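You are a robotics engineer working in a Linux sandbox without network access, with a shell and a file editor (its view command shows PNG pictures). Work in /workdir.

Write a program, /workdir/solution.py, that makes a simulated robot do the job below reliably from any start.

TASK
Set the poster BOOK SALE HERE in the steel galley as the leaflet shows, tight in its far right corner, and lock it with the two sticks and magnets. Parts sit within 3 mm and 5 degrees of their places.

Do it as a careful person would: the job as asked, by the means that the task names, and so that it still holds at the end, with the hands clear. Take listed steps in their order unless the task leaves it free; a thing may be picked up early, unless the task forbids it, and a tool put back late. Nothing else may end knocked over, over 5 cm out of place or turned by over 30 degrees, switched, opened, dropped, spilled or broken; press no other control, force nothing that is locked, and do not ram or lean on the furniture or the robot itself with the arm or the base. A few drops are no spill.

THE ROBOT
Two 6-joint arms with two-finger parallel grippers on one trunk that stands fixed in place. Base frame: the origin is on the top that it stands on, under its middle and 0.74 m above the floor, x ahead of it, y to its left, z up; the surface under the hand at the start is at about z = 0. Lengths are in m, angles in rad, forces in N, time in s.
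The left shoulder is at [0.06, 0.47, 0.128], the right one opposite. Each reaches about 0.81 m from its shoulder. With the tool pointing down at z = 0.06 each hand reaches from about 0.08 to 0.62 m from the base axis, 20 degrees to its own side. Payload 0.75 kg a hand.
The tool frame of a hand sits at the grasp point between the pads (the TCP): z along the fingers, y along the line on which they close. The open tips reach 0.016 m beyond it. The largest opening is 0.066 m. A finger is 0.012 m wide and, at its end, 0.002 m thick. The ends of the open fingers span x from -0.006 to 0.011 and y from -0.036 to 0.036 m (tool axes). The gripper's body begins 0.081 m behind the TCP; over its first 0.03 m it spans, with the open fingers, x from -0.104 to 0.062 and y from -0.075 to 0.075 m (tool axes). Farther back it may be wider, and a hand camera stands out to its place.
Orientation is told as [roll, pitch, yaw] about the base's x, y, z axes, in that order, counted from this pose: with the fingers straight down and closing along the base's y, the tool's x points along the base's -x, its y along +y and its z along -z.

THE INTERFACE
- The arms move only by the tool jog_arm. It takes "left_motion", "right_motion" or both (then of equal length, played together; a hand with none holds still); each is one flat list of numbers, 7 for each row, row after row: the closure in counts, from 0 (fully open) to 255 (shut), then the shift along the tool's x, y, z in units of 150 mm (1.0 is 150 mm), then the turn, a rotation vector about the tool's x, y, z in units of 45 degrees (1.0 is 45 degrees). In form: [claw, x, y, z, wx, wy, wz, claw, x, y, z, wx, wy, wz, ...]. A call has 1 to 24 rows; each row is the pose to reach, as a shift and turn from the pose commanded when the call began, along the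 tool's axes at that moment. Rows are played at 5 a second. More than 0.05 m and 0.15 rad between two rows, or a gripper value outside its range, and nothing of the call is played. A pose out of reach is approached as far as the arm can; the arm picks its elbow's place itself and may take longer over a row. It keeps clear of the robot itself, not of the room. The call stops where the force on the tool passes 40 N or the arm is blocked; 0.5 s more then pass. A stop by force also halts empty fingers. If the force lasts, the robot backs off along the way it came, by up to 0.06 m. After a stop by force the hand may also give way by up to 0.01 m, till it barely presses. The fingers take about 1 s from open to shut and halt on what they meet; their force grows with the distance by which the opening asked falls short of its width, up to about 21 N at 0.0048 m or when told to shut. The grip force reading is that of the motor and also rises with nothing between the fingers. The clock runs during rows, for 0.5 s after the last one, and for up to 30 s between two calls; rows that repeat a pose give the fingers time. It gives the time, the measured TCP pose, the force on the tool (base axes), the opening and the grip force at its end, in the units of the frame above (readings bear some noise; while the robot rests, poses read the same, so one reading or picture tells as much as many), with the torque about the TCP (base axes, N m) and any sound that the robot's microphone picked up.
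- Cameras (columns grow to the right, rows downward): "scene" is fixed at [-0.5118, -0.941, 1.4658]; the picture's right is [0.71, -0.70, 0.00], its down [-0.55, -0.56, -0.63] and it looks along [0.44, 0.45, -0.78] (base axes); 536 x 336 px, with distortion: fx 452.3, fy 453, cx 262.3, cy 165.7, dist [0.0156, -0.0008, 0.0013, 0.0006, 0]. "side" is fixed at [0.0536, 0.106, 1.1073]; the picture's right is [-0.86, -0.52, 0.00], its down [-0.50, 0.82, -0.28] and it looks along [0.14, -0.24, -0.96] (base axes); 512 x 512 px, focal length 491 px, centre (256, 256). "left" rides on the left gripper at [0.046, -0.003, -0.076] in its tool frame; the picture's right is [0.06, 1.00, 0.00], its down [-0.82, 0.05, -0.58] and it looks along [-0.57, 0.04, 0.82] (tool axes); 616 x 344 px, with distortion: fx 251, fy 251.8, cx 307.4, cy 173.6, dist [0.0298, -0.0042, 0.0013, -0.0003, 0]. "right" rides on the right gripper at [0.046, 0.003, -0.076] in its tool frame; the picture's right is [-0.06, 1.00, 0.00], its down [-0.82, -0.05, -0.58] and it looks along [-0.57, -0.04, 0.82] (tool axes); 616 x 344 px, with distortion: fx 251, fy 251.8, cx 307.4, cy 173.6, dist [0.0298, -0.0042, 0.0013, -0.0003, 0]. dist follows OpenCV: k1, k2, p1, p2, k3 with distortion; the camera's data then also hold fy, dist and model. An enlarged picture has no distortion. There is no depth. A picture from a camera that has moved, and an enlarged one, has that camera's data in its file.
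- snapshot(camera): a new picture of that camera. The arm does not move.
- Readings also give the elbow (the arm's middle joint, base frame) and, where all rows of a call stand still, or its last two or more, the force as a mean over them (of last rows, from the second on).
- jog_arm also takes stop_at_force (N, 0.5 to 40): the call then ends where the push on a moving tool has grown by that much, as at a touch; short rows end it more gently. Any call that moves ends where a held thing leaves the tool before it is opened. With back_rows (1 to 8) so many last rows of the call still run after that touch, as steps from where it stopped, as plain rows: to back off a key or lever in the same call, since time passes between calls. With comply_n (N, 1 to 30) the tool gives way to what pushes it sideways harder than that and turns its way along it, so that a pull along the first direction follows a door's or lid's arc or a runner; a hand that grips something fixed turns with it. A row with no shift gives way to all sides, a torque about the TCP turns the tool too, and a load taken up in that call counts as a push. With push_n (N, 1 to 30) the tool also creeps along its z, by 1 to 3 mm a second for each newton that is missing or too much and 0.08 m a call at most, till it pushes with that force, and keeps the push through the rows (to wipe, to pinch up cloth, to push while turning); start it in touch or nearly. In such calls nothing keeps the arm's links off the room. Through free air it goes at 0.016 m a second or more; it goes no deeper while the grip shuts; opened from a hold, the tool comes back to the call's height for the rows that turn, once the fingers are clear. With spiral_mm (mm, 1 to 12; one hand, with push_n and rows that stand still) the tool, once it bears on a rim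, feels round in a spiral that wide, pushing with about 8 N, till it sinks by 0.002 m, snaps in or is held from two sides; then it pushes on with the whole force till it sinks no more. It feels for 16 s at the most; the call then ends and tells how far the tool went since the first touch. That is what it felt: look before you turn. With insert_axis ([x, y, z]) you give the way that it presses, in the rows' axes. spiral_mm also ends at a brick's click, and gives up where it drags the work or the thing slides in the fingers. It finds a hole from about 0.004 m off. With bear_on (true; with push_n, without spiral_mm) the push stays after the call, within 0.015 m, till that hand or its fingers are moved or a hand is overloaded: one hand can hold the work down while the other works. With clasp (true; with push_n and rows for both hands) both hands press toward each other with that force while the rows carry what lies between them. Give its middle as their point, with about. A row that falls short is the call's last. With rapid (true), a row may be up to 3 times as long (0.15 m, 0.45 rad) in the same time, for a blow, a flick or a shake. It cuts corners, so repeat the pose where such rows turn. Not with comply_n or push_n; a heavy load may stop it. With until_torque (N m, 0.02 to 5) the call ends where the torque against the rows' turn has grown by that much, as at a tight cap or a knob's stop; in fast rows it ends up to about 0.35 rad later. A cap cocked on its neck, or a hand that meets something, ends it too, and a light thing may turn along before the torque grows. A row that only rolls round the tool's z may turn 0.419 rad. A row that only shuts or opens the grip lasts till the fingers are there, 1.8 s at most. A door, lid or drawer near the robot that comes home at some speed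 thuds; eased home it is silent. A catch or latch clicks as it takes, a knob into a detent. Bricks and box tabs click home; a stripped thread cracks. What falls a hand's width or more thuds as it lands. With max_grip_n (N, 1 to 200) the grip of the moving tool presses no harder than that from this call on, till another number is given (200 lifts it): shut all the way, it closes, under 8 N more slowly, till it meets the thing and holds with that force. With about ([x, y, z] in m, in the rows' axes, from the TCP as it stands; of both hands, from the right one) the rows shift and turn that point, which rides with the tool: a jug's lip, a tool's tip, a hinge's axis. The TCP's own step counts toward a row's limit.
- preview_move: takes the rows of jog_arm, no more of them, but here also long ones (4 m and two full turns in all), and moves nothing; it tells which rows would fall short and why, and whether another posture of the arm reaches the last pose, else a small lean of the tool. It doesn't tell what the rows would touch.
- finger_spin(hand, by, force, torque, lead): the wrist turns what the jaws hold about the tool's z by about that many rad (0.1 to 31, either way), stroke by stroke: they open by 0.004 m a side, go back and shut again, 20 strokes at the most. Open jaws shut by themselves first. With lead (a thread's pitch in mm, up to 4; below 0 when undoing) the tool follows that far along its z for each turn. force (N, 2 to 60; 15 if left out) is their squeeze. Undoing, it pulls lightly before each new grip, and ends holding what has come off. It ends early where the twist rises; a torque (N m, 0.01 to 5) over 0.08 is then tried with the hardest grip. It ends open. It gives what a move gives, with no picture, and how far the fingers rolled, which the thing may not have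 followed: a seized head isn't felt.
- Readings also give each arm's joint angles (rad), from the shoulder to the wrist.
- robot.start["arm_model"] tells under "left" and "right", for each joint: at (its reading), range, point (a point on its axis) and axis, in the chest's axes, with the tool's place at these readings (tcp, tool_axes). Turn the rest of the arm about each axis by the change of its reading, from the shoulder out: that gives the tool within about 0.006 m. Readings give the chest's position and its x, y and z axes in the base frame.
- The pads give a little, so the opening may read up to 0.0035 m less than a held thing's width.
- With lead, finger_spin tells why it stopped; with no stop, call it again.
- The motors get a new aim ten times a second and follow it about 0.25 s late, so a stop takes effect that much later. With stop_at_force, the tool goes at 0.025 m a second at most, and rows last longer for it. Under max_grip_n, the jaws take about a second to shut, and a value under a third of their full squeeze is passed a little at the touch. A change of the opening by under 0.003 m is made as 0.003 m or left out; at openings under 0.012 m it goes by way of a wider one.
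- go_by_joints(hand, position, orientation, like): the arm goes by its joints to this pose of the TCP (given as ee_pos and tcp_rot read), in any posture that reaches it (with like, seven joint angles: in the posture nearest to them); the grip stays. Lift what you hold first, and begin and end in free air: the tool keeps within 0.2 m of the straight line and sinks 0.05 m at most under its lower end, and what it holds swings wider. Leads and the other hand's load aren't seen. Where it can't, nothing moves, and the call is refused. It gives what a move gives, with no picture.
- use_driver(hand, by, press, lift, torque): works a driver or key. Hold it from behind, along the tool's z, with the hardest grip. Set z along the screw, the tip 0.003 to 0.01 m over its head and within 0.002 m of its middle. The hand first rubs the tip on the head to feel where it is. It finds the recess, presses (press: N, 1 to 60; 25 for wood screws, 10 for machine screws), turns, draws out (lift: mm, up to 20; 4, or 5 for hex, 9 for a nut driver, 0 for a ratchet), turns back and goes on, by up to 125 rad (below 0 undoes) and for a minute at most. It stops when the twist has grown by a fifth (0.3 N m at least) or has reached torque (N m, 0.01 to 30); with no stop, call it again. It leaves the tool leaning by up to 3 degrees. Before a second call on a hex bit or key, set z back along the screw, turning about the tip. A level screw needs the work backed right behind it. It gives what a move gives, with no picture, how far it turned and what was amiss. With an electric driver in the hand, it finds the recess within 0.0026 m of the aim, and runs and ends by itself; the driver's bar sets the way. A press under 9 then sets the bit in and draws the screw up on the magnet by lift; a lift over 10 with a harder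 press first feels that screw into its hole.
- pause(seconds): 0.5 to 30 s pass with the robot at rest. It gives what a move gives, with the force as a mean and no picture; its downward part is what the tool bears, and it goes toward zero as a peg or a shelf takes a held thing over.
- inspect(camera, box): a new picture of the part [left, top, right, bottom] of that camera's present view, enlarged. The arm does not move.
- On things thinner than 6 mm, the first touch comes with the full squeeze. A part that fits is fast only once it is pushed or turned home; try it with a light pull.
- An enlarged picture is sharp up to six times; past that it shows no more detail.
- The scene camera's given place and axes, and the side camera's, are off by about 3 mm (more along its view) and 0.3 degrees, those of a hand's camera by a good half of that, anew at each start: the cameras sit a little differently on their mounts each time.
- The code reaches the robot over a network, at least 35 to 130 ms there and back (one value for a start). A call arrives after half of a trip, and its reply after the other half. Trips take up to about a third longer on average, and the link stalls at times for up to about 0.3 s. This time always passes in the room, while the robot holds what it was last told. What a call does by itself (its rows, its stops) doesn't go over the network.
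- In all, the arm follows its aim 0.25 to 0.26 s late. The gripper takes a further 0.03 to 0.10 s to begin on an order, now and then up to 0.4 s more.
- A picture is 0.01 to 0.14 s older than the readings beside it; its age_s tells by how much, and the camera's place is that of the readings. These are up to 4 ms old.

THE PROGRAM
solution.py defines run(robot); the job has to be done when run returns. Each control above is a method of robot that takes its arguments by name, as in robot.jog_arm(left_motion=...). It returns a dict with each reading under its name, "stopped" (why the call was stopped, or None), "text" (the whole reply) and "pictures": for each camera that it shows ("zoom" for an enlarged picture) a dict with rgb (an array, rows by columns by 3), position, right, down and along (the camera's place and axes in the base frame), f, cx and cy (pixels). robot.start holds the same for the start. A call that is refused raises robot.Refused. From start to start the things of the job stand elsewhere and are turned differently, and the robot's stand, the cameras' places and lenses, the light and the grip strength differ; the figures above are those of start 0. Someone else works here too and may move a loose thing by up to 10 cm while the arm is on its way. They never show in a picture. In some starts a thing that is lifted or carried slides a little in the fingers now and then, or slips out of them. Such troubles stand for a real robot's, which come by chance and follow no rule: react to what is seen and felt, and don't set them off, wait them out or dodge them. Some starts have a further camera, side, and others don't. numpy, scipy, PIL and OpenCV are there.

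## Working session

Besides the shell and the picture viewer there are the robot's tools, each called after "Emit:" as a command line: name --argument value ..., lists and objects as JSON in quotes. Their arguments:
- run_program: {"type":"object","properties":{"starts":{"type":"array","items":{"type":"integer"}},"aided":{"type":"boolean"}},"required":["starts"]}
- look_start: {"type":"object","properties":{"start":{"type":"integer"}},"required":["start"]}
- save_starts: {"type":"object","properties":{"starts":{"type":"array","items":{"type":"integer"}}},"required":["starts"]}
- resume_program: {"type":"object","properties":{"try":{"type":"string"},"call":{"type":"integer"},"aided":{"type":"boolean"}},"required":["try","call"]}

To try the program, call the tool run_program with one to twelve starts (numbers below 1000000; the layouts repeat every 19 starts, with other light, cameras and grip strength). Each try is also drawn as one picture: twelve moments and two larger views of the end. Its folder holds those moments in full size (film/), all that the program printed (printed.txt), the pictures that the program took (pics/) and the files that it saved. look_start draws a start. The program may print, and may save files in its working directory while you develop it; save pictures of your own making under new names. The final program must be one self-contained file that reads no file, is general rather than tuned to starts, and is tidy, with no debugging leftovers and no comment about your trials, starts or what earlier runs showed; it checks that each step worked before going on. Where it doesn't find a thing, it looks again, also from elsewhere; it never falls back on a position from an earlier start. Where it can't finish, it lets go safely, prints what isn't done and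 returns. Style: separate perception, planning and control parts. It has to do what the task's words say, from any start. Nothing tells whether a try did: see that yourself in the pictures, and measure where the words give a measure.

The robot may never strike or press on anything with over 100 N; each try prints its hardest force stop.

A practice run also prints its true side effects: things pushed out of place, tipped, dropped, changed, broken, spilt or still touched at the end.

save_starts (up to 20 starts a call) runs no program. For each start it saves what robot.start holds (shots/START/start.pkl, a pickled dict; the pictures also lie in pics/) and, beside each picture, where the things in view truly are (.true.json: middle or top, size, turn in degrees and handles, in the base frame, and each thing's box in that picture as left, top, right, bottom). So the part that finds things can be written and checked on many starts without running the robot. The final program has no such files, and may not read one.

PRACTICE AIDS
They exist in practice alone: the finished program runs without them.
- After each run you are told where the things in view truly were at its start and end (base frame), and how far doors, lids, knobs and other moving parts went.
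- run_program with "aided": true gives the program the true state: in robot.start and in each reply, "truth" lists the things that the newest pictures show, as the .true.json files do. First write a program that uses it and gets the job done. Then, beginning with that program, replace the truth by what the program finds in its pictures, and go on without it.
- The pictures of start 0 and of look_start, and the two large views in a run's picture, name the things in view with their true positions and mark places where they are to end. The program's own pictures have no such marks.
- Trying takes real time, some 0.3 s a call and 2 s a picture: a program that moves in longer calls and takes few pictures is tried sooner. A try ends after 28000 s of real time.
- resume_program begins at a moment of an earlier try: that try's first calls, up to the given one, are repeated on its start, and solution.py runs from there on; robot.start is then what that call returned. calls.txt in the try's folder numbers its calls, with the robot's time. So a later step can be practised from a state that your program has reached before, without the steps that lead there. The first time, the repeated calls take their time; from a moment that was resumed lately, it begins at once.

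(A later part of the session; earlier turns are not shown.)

```bash
cd /workdir; ls; ls src old runs; wc -l src/*.py; cat build.py
```

```text
act.py
ba.py
base.py
build.py
c1.py
c2.py
dbg
dev1.py
dv.py
e1.py
e2.py
e3.py
e4.py
ed.py
ev.sh
fc.py
fm.py
kin.py
lg.sh
mag.txt
mg.py
mg2.py
mj.py
mk.py
old
pics
prog.py
runs
see.py
shots
solution.py
src
st.py
start0
t1.py
t10.py
t11.py
t12.py
t13.py
t14.py
t15.py
t16.py
t17.py
t2.py
t20.py
t21.py
t22.py
t23.py
t24.py
t25.py
t26.py
t27.py
t3.py
t4.py
t5.py
t6.py
t7.py
t8.py
t9.py
tmp
tools.py
old:
collect.py
dev10.py
dev11.py
dev12.py
dev13.py
dev14.py
dev15.py
dev16.py
dev17.py
dev2.py
dev3.py
dev4.py
dev5.py
dev6.py
dev7.py
dev8.py
dev9.py
dev9b.py
glyphs.py
prog_ctx9.py
shapes.py
src_ctx10a
src_ctx3
src_ctx4
src_ctx5
src_ctx6
src_ctx7
src_ctx8
src_ctx9
vis.py

runs:
002_start5
003_start5
004_start1
005_start0
005_start1
005_start2
005_start3
005_start4
005_start5
006_start10
006_start14
006_start9
007_start10
007_start14
008_start0
008_start1
008_start2
008_start3
009_start0
009_start3
009_start4
010_start0
011_start0
011_start2
011_start3
011_start4
012_start10
012_start11
012_start12
012_start5
012_start6
012_start7
012_start8
012_start9
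013_start0
013_start1
013_start10
013_start11
014_start1
014_start11
014_start13
014_start15
014_start16
014_start17
014_start18
014_start19
014_start21
014_start23
014_start33
014_start9
015_start38
015_start40
015_start41
015_start42
015_start43
015_start44
015_start45
015_start46
015_start47
015_start48
015_start50
015_start52
016_start48
016_start57
016_start58
016_start60
016_start63
016_start65
016_start68
016_start70
016_start72
016_start73
016_start74
016_start75
017_start6
018_start38
018_start41
018_start44
018_start50
018_start57
018_start60
018_start65
018_start68
018_start72
018_start73
018_start74
018_start75
019_start0
019_start1
019_start10
019_start11
019_start2
019_start3
019_start4
019_start5
019_start6
019_start7
019_start8
019_start9
020_start84
020_start88
020_start89
020_start90
020_start91
020_start92
020_start93
020_start94
020_start95
020_start96
020_start97
020_start98
021_start1
021_start10
021_start14
021_start18
021_start6
022_start14
022_start18
022_start6
023_start14
023_start18
023_start37
023_start6

src:
1_geometry.py
2_glyphs.py
3_shapes.py
4_vision.py
5_scene.py
6_planning.py
7_control.py
8_job.py
   183 src/1_geometry.py
    44 src/2_glyphs.py
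   181 src/3_shapes.py
   538 src/4_vision.py
   368 src/5_scene.py
   521 src/6_planning.py
   198 src/7_control.py
   426 src/8_job.py
  2459 total
import glob,sys,os
src=''.join(open(f).read() for f in sorted(glob.glob('/workdir/src/[0-9]*.py')))
open('/workdir/prog.py','w').write(src)
if len(sys.argv)>1:
    if sys.argv[1]=='final': open('/workdir/solution.py','w').write(src)
    else: open('/workdir/solution.py','w').write(src+'\n\n'+''.join(open('/workdir/dbg/'+a+'.py').read() for a in sys.argv[1:]))
```

```bash
cd /workdir; cat src/1_geometry.py src/2_glyphs.py src/3_shapes.py
```

```text
"""Sets the poster BOOK SALE HERE in the galley and locks it with the sticks and magnets.

Perception fits models of the galley and the parts to the hand cameras' pictures. Planning picks
grasps, routes and pushes. Control drives the soft arms. The job ties them together: it looks, does
the first step of the leaflet that is not yet right, and looks again.

Poses are 4 x 4 matrices in the base frame; lengths are in m, tables of sizes in mm.
"""
import heapq
import itertools
import re
from collections import Counter
from dataclasses import dataclass
from types import SimpleNamespace

import cv2
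import numpy as np
from scipy.linalg import block_diag
from scipy.spatial.transform import Rotation

cv2.setNumThreads(1)

# ======================================================================================
# Geometry
# ======================================================================================

MM = 1e-3
DEG = np.pi / 180
EX, EY, EZ = np.eye(3)
TOOL_DOWN = np.diag([-1.0, 1.0, -1.0])
norm = np.linalg.norm


def expm(w):
    return cv2.Rodrigues(np.asarray(w, float))[0]


def logm(R):
    return Rotation.from_matrix(R).as_rotvec()


def unit(v):
    return v / np.maximum(norm(v, axis=-1, keepdims=True), 1e-12)


def orthonormal(R):
    u, _, v = np.linalg.svd(R)
    return u @ v


def frame(R=np.eye(3), p=(0, 0, 0)):
    T = np.eye(4)
    T[:3, :3], T[:3, 3] = R, p
    return T


def planar(p, yaw):
    return frame(expm(yaw * EZ), p)


def inv(T):
    return frame(T[:3, :3].T, -T[:3, :3].T @ T[:3, 3])


def apply(T, points):
    return np.asarray(points) @ T[:3, :3].T + T[:3, 3]


def shifted(T, shift):
    return frame(T[:3, :3], T[:3, 3] + shift)


def moved(T, change):
    """T shifted by change[:3] and turned about its own origin by change[3:]."""
    return frame(expm(change[3:]) @ T[:3, :3], T[:3, 3] + change[:3])


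def offset(A, B):
    """The change that moves B onto A."""
    return np.r_[A[:3, 3] - B[:3, 3], logm(A[:3, :3] @ B[:3, :3].T)]


def turn_about(axis, a, b):
    """The angle about the axis that turns a toward b."""
    return np.arctan2(np.linalg.det([axis, a, b]), a @ b - (a @ axis) * (b @ axis))


def turn_toward(a, b, angle=np.pi):
    """The least rotation that turns direction a onto b, or by that angle toward it."""
    axis = np.cross(a, b)
    return expm(min(np.arctan2(norm(axis), a @ b), angle) * (unit(axis) if norm(axis) > 1e-9 else EX))


def spread(xy, z, tilt, yaw):
    """Covariance of a pose, from standard deviations in mm and degrees."""
    return np.diag(np.array([xy * MM, xy * MM, z * MM, tilt * DEG, tilt * DEG, yaw * DEG]) ** 2)


def box_corners(box):
    return np.array(list(itertools.product(*np.transpose(box))))


def box_surface(box, step):
    ticks = [np.linspace(lo, hi, int(np.ceil((hi - lo) / step)) + 1) for lo, hi in np.transpose(box)]
    points = np.array(list(itertools.product(*ticks)))
    return points[((points == box[0]) | (points == box[1])).any(1)]


class ArmModel:
    """An arm's kinematics, with what has been learnt of how its true pose differs from its readings."""

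    JOINTS = [0, 1, 3, 4, 5, 6]

    def __init__(self, hand, start):
        model = start["arm_model"][hand]
        chest = frame(orthonormal(np.transpose(start["chest axes"])), start["chest position"])
        self.hand = hand
        self.side = 1 if hand == "left" else -1
        self.zero = np.array(model["at"])[self.JOINTS]
        self.limits = np.array(model["range"])[self.JOINTS]
        self.points = apply(chest, np.array(model["point"])[self.JOINTS])
        self.axes = unit(np.array(model["axis"])[self.JOINTS]) @ chest[:3, :3].T
        self.tool = chest @ frame(orthonormal(np.transpose(model["tool_axes"])), model["tcp"])
        self.wrist = apply(inv(self.tool), self.points[4])
        self.shoulder = self.points[1]
        self.errors = np.zeros(12)  # of each joint's reading: offsets, then gains
        self.local_fix = np.eye(4)  # what the latest picture added to that
        self.read_mount = self.mount = None  # the camera in the tool frame: as given, as measured
        self.gains = np.ones(3)  # these take the colour cast out of that camera's pictures

    def chain(self, q):
        """The tool's pose, and each joint's axis and a point on it."""
        T, axes, points = np.eye(4), [], []
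        for axis, point, angle in zip(self.axes, self.points, q - self.zero):
            axes.append(T[:3, :3] @ axis)
            points.append(apply(T, point))
            R = expm(axis * angle)
            T = T @ frame(R, point - R @ point)
        return T @ self.tool, np.array(axes), np.array(points)

    def pose(self, q):
        return self.chain(q)[0]

    def jacobian(self, q, point):
        _, axes, points = self.chain(q)
        return np.vstack([np.cross(axes, point - points).T, axes.T])

    def stretch(self, T):
        return norm(apply(T, self.wrist) - self.shoulder)

    def solve(self, T):
        """Joint angles for a pose, elbow up and wrist bent down; None if it is too far."""
        a, p = self.axes, self.points
        upper, fore = p[1] - p[2], p[4] - p[2]
        target = apply(T, self.wrist) - p[1]
        cosine = (upper @ upper + fore @ fore - target @ target) / (2 * norm(upper) * norm(fore))
        if abs(cosine) >= 1:
            return None
        d = np.zeros(6)
        d[0] = turn_about(a[0], p[4] - p[1], target)
        bend = turn_about(a[2], upper, fore)
        d[2] = np.sign(bend) * np.arccos(cosine) - bend
        waist, elbow = expm(a[0] * d[0]), expm(a[2] * d[2])
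        d[1] = turn_about(a[1], elbow @ fore - upper, waist.T @ target)
        rest = (waist @ expm(a[1] * d[1]) @ elbow).T @ T[:3, :3] @ self.tool[:3, :3].T
        d[4] = np.arccos(np.clip(a[3] @ rest @ a[5], -1, 1)) - turn_about(a[4], a[3], a[5])
        pitch = expm(a[4] * d[4])
        d[3] = turn_about(a[3], pitch @ a[5], rest @ a[5])
        d[5] = turn_about(a[5], a[4], (expm(a[3] * d[3]) @ pitch).T @ rest @ a[4])
        return (self.zero + d + np.pi) % (2 * np.pi) - np.pi

    def true_angles(self, q):
        return q + self.errors[:6] + self.errors[6:] * (q - self.zero)

    def true_pose(self, q):
        return self.local_fix @ self.pose(self.true_angles(q))

    def readings_for(self, T):
        """The joint readings at which the tool truly is at T, or None."""
        q = self.solve(inv(self.local_fix) @ T)
        if q is None:
            return None
        return self.zero + (q - self.zero - self.errors[:6]) / (1 + self.errors[6:])


# ======================================================================================
# Models of the things and of the hand
# ======================================================================================

# The raised letters seen from above, mirrored as type is: outline, then holes, as x,y in mm.
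GLYPHS = {
    "A": "-7.4,-18.4 -5.0,-9.2 4.9,-9.2 7.3,-18.4 12.4,-18.4 2.9,18.4 -3.1,18.4 -12.4,-18.4 / -3.5,-3.0 "
         "-0.1,11.0 3.4,-3.0",
    "B": "-8.6,-16.4 -6.2,-17.6 -3.2,-18.4 7.0,-18.4 11.4,-18.2 12.2,-18.0 12.4,-3.8 12.2,18.2 9.8,18.4 "
         "0.8,18.4 -3.8,18.0 -7.4,16.6 -9.4,14.4 -10.6,10.8 -10.4,6.6 -9.4,4.0 -7.0,1.4 -7.0,0.8 -9.2,-0.6 "
         "-10.8,-2.2 -12.2,-5.8 -12.4,-9.0 -12.0,-11.0 -11.0,-13.6 / -4.2,5.0 -5.0,6.8 -5.0,9.2 -4.4,11.0 "
         "-3.4,12.0 -0.2,13.0 5.6,12.8 6.2,12.2 6.6,11.0 6.6,4.2 6.0,3.6 -1.0,3.6 -2.6,4.0 / -6.4,-9.6 "
         "-6.8,-6.6 -5.8,-4.2 -4.8,-3.0 -2.2,-2.0 5.0,-2.2 6.4,-3.6 6.8,-8.2 6.6,-12.2 6.4,-12.6 3.4,-13.0 "
         "-2.6,-12.8 -5.2,-11.6",
    "E": "12.4,-18.4 12.4,18.4 -11.4,18.4 -11.4,12.6 6.1,12.6 6.1,3.1 -10.1,3.1 -10.1,-2.6 6.1,-2.6 6.1,-12.6 "
         "-12.3,-12.6 -12.3,-18.4",
    "F": "12.3,18.4 -12.3,18.4 -12.3,12.6 5.4,12.6 5.4,1.2 -11.7,1.2 -11.7,-4.7 5.4,-4.7 5.4,-18.4 12.3,-18.4",
    "H": "12.4,18.4 6.4,18.4 6.4,3.8 -6.4,3.8 -6.4,18.4 -12.4,18.4 -12.4,-18.4 -6.4,-18.4 -6.4,-2.6 6.4,-2.6 "
         "6.4,-18.4 12.4,-18.4",
    "K": "-5.8,-18.4 3.6,-2.0 7.0,-5.2 7.0,-18.4 12.4,-18.4 12.4,18.4 7.0,18.4 7.0,2.0 -5.1,18.4 -11.4,18.4 "
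         "-0.4,2.8 -12.2,-18.4",
    "L": "12.4,-18.4 12.4,18.4 5.5,18.4 5.5,-12.5 -12.3,-12.5 -12.3,-18.4",
    "O": "1.6,-18.4 4.0,-17.8 6.4,-16.4 8.2,-14.8 10.0,-12.0 11.2,-9.2 12.2,-3.2 12.4,2.2 11.0,9.4 9.8,12.2 "
         "8.2,14.8 6.4,16.4 4.0,17.8 1.2,18.4 -1.6,18.4 -4.0,17.8 -6.4,16.4 -8.2,14.8 -10.0,12.0 -11.2,9.2 "
         "-12.2,3.2 -12.4,-2.2 -11.0,-9.4 -9.8,-12.2 -8.2,-14.8 -6.4,-16.4 -4.0,-17.8 -1.2,-18.4 / -0.6,-12.6 "
         "-3.4,-11.6 -5.8,-8.6 -7.0,-4.2 -7.4,0.8 -6.6,6.6 -5.0,10.0 -3.8,11.2 -2.0,12.2 0.6,12.6 3.4,11.6 "
         "5.8,8.6 7.0,4.2 7.4,-0.8 6.6,-6.6 5.0,-10.0 3.8,-11.2 2.0,-12.2",
    "P": "12.0,-18.6 12.4,-17.6 12.4,18.0 11.4,18.4 -2.0,18.4 -4.8,18.0 -7.0,17.2 -8.8,16.0 -10.0,14.6 "
         "-11.4,12.4 -12.2,9.6 -12.4,5.6 -12.0,3.4 -10.4,-0.8 -8.0,-3.4 -4.6,-5.2 -2.4,-5.6 5.6,-5.6 6.0,-6.2 "
         "6.2,-18.2 7.6,-18.6 / -4.8,2.4 -6.0,4.8 -6.0,7.8 -5.6,9.4 -4.4,11.2 -2.8,12.0 -0.4,12.6 4.6,12.4 "
         "6.0,12.0 6.2,2.6 5.2,1.0 3.2,0.4 -1.2,0.4 -3.0,1.0",
    "R": "12.0,18.0 7.6,18.4 -2.2,18.2 -6.0,17.2 -7.4,16.4 -10.0,13.0 -10.8,10.4 -11.0,6.4 -10.6,4.0 -8.8,-0.2 "
         "-5.8,-2.8 -5.6,-4.0 -11.8,-17.8 -9.6,-18.2 -6.4,-18.2 -0.0,-4.8 0.4,-4.4 6.4,-4.2 6.8,-5.6 7.0,-17.8 "
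         "8.0,-18.4 12.2,-18.0 12.2,16.4 / -4.4,3.0 -5.4,4.8 -5.6,7.4 -5.0,10.2 -3.8,11.6 -2.8,12.4 -1.2,12.8 "
         "3.6,12.8 6.6,12.2 7.0,5.4 6.8,2.8 6.2,1.6 3.8,1.4 -1.8,1.4 -3.6,2.2",
    "S": "-1.6,-18.4 4.4,-18.0 8.0,-16.2 9.6,-14.8 11.4,-11.8 12.2,-8.8 7.0,-7.6 6.6,-8.2 6.0,-9.8 4.2,-11.8 "
         "2.6,-12.6 0.2,-13.0 -2.0,-12.8 -3.8,-12.4 -5.0,-11.6 -6.2,-10.2 -6.4,-7.0 -6.2,-6.0 -5.0,-4.6 "
         "-2.8,-3.2 4.2,-1.2 7.6,0.4 9.4,2.4 10.8,5.6 10.8,11.0 9.0,14.8 7.2,16.6 5.8,17.4 3.2,18.2 0.4,18.4 "
         "-4.4,18.0 -6.4,17.4 -8.0,16.4 -10.0,14.4 -11.6,10.2 -11.4,9.6 -6.2,8.8 -5.4,10.6 -4.2,12.0 -1.4,13.2 "
         "2.2,12.8 3.4,12.2 4.8,10.6 4.8,7.4 3.6,5.6 1.4,4.2 -5.8,2.2 -9.0,0.4 -10.8,-1.6 -12.2,-5.0 "
         "-12.2,-10.0 -11.4,-12.8 -10.4,-14.6 -9.0,-15.8 -7.0,-17.2 -4.4,-18.0",
}

# Materials, and their shares of red, green and blue.
TABLE, BOARD, WOOD, INK, STEEL, BLUE, YELLOW, RED, BROWN = range(9)
CHROMA = np.array([[.388, .342, .270], [.280, .383, .337], [.405, .349, .246], [.330, .337, .333], [.313, .338, .349],
                   [.200, .317, .483], [.464, .395, .141], [.630, .195, .175], [.445, .311, .244]])
WOODINESS = np.float32([1, 0, -0.6])  # weights of red, green and blue that tell wood from ink

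SKIN = 2.5 * MM


def glyph_rings(letter):
    return [np.array([p.split(",") for p in ring.split()], float) for ring in GLYPHS[letter].split("/")]


def paint(rings, cell, half):
    """Filled rings as a square picture of 2 half + 1 cells; rows run along y."""
    size = 4 * (2 * half + 1)
    image = np.zeros((size, size), np.uint8)
    cv2.fillPoly(image, [((ring / cell * 4 + size / 2 - 0.5) * 16).round().astype(np.int32) for ring in rings], 255,
                 shift=4)
    return cv2.resize(image, None, fx=0.25, fy=0.25, interpolation=cv2.INTER_AREA).astype(np.float32) / 255


class Shape:
    """A rigid thing made of boxes, with sample points along its edges.

    An edge sample is a point, the edge's direction and the normals of the two faces that meet there.
    The core is a set of points that lie SKIN deep under the surface; ups are the directions that can
    point up while it rests on level ground.
    """

    def __init__(self, material, boxes, letter=None, has_edge=lambda point, axis: True, sole=None):
        self.material, self.letter = material, letter
        self.boxes = self.solids = np.array(boxes, float) * MM
        self.faces = [(box, material) for box in self.boxes]
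        self.ups = np.vstack([np.eye(3), -np.eye(3)])
        edges = [e for box in self.boxes for e in self._box_edges(box) if has_edge(e[0] / MM, e[1])]
        relief = []
        if letter:
            top = self.boxes[0, 1, 2]
            relief = [e for ring in glyph_rings(letter) for e in self._relief_edges(ring * MM, top, top + 3 * MM)]
            self.solids = self.boxes + [[0, 0, 0], [0, 0, 3 * MM]]
            self.stencil = paint(glyph_rings(letter), 0.25, 80) > 0.5
        if sole:
            self.faces.append((np.array(sole) * MM, STEEL))
            self.solids = np.array([(self.faces[-1][0][0], self.boxes[0, 1]), *self.boxes[1:]])
        self.edges = np.array(edges + relief)
        self.is_ink = np.arange(len(self.edges)) >= len(edges)
        self.corners = np.vstack([box_corners(box) for box in self.solids])
        self.size = np.ptp(self.corners, axis=0)
        self.core = np.vstack([box_surface(box + [[SKIN], [-SKIN]], 6 * MM) for box in self.solids
                               if (box[1] - box[0]).min() > 2 * SKIN] or [self.corners])
        self.is_bar = len(boxes) == 1 and 0.1 < self.size[0] < 0.2

    def inked(self, xy):
        column, row = np.clip(xy / (0.25 * MM) + 80.5, 0, 160).astype(int)
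        return self.stencil[row, column]

    @staticmethod
    def _box_edges(box):
        for a in range(3):
            b, c = (a + 1) % 3, (a + 2) % 3
            count = max(2, int((box[1, a] - box[0, a]) / (3 * MM)))
            count = min(count, 12 + count // 3)
            for i, j, share in itertools.product((0, 1), (0, 1), (np.arange(count) + 0.8) / (count + 0.6)):
                point = box[0] + share * (box[1] - box[0])
                point[b], point[c] = box[i, b], box[j, c]
                yield point, np.eye(3)[a], (2 * i - 1) * np.eye(3)[b], (2 * j - 1) * np.eye(3)[c]

    @staticmethod
    def _relief_edges(ring, foot, top):
        ring = np.vstack([ring, ring[:1]])
        run = np.r_[0, np.cumsum(norm(np.diff(ring, axis=0), axis=1))]

        def at(s):
            return np.array([np.interp(s % run[-1], run, ring[:, 0]), np.interp(s % run[-1], run, ring[:, 1]), 0])

        for s in np.arange(MM, run[-1], 2 * MM):
            along = at(s + MM) - at(s - MM)
            if norm(along) > 1.93 * MM:
                outward = np.cross(unit(along), EZ)
                yield at(s) + foot * EZ, unit(along), -EZ, outward
                yield at(s) + top * EZ, unit(along), EZ, outward


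def bar(material, length, width, height):
    half = np.array([length, width, height]) / 2
    return Shape(material, [(-half, half)])


# Parts have their origin in their middle and z up; a letter's top is toward y, and the fingers close along y.
SHAPES = {letter: Shape(WOOD, [((-15, -21, -11.5), (15, 21, 8.5))], letter) for letter in GLYPHS}
SHAPES["strip"] = bar(BROWN, 120, 8, 16)
SHAPES["side stick"] = bar(BLUE, 140, 20, 16)
SHAPES["foot stick"] = bar(YELLOW, 118, 20, 16)
SHAPES["magnet"] = Shape(RED, [((-20, -11, -12), (20, 11, -2)), ((-14.5, -3.7, -2), (14.5, 3.7, 13.6))],
                         has_edge=lambda point, axis: abs(point[0]) > 15 or abs(point[1]) > 4 or point[2] > 0,
                         sole=((-20, -11, -14), (20, 11, -12)))
SHAPES["magnet"].ups = unit(np.array([EZ, EY, -EY, EX, -EX, (0, 16, -7), (0, -16, -7)]))

# The galley has its origin on its floor in the far right corner, the board in the middle of its top.
WIDTH, DEPTH, WALL, WALL_HEIGHT = 192, 212, 4, 16
BOARD_Z, FLOOR_Z = 9 * MM, 13 * MM


def galley_has_edge(point, axis):
    if point[2] > 0.1:
        return True
    return point[2] > -0.1 and axis[2] == 0 and point[0] < 0.1 and -0.1 < point[1] < WIDTH + 0.1


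GALLEY = Shape(STEEL, [((0, -WALL, 0), (WALL, WIDTH + WALL, WALL_HEIGHT)), ((-DEPTH, -WALL, 0), (0, 0, WALL_HEIGHT)),
                       ((-DEPTH, WIDTH, 0), (0, WIDTH + WALL, WALL_HEIGHT)),
                       ((-DEPTH, -WALL, -4), (WALL, WIDTH + WALL, 0))], has_edge=galley_has_edge)
CHOCKS = Shape(WOOD, [((x, y, -4), (x + dx, y + dy, 2)) for x, y, dx, dy in (
    (WALL, -WALL - 8, 8, 34), (WALL, WIDTH + WALL - 26, 8, 34), (WALL - 26, -WALL - 8, 26, 8),
    (WALL - 26, WIDTH + WALL, 26, 8), (-DEPTH - 8, -WALL - 8, 8, 34), (-DEPTH - 8, WIDTH + WALL - 26, 8, 34),
    (-DEPTH, -WALL - 8, 26, 8), (-DEPTH, WIDTH + WALL, 26, 8))])
BOARD_SHAPE = Shape(BOARD, [((-150, -421, -1), (150, 421, 0))], has_edge=lambda point, axis: point[2] > -0.1)
BOARD_FROM_GALLEY = frame(p=np.array([-79, WIDTH / 2, -4]) * MM)
LEAFLET_GAP, LEAFLET_LEAN = 20 * MM, 30 * DEG  # how far behind the board a leaflet stands, and how it leans back

# The hand, in the tool frame. A finger is three convex pieces, with y counted outward from its pad.
FULL_GAP = 66 * MM
FINGERTIP = np.array([3.3, 0, 16]) * MM
FINGER_SECTIONS = [((-1.7, 8.4), (0, 1.6), 16), ((-18.6, 21), (4.3, 23.5), -33), ((-23, 22.5), (5, 24.5), -39),
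                   ((-27, 30), (5.5, 25.5), -47), ((-27, 30), (6, 26), -55), ((-20, 22), (6, 26), -62),
                   ((-20, 22), (6, 26), -73)]
FINGER_RINGS = np.array([[(x, y, z) for x in xs for y in ys] for xs, ys, z in FINGER_SECTIONS]) * MM
HAND_BOXES = np.array([((-25, -75, -111), (31, 75, -73)), ((-110, -28, -160), (0, 28, -81)),
                       ((30, -14, -100), (62, 14, -66)), ((-45, -45, -220), (45, 45, -111))]) * MM

# The robot's own fixed parts, as upright cylinders: x, y, radius, height.
COLUMNS = np.array([(0, 0, 47, 90), (0, 0, 28, 1200), (60, 470, 110, 30), (60, -470, 110, 30),
                    (60, 470, 92, 260), (60, -470, 92, 260)]) * MM


def on_both_fingers(points, gap):
    return [(points + gap / 2 * EY) * [1, side, 1] for side in (1, -1)]


class Body:
    """A shape at a pose; cov is that pose's covariance."""

    def __init__(self, kind, T, cov=None, shape=None):
        self.kind, self.T, self.cov = kind, T, cov
        self.shape = shape or SHAPES[kind]
        self.score = 0.0  # the share of its edges that the latest picture showed where expected
        self.belief = 0.0  # the evidence for this pose against one that looks much the same
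        self.sharpest = 0.0  # the sharpness of the best picture that has shown it

    @property
    def centre(self):
        return self.T[:3, 3]

    def corners(self):
        return apply(self.T, self.shape.corners)

    def distance(self, points):
        """The least distance from the points to the body, the galley's floor aside; below zero inside it."""
        local, least = apply(inv(self.T), points), np.inf
        for box in self.shape.solids[self.shape.solids[:, 1, 2] > 0 if self.kind == "galley" else ...]:
            beyond = np.maximum(box[0] - local, local - box[1])
            least = (norm(np.maximum(beyond, 0), axis=1) + np.minimum(beyond.max(1), 0)).min(initial=least)
        return least

    @property
    def up(self):
        """Of the shape's directions that can point up, the one that most nearly does."""
        return self.shape.ups[(self.shape.ups @ self.T[2, :3]).argmax()]

    @property
    def is_tumbled(self):
        return self.up[2] < 0.9

    def squared(self):
        """The pose turned the least so that the body rests on one of its faces."""
        return frame(turn_toward(self.T[:3, :3] @ self.up, EZ) @ self.T[:3, :3], self.centre)

    def adopt(self, other):
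        self.T, self.cov, self.score = other.T, other.cov, other.score
```

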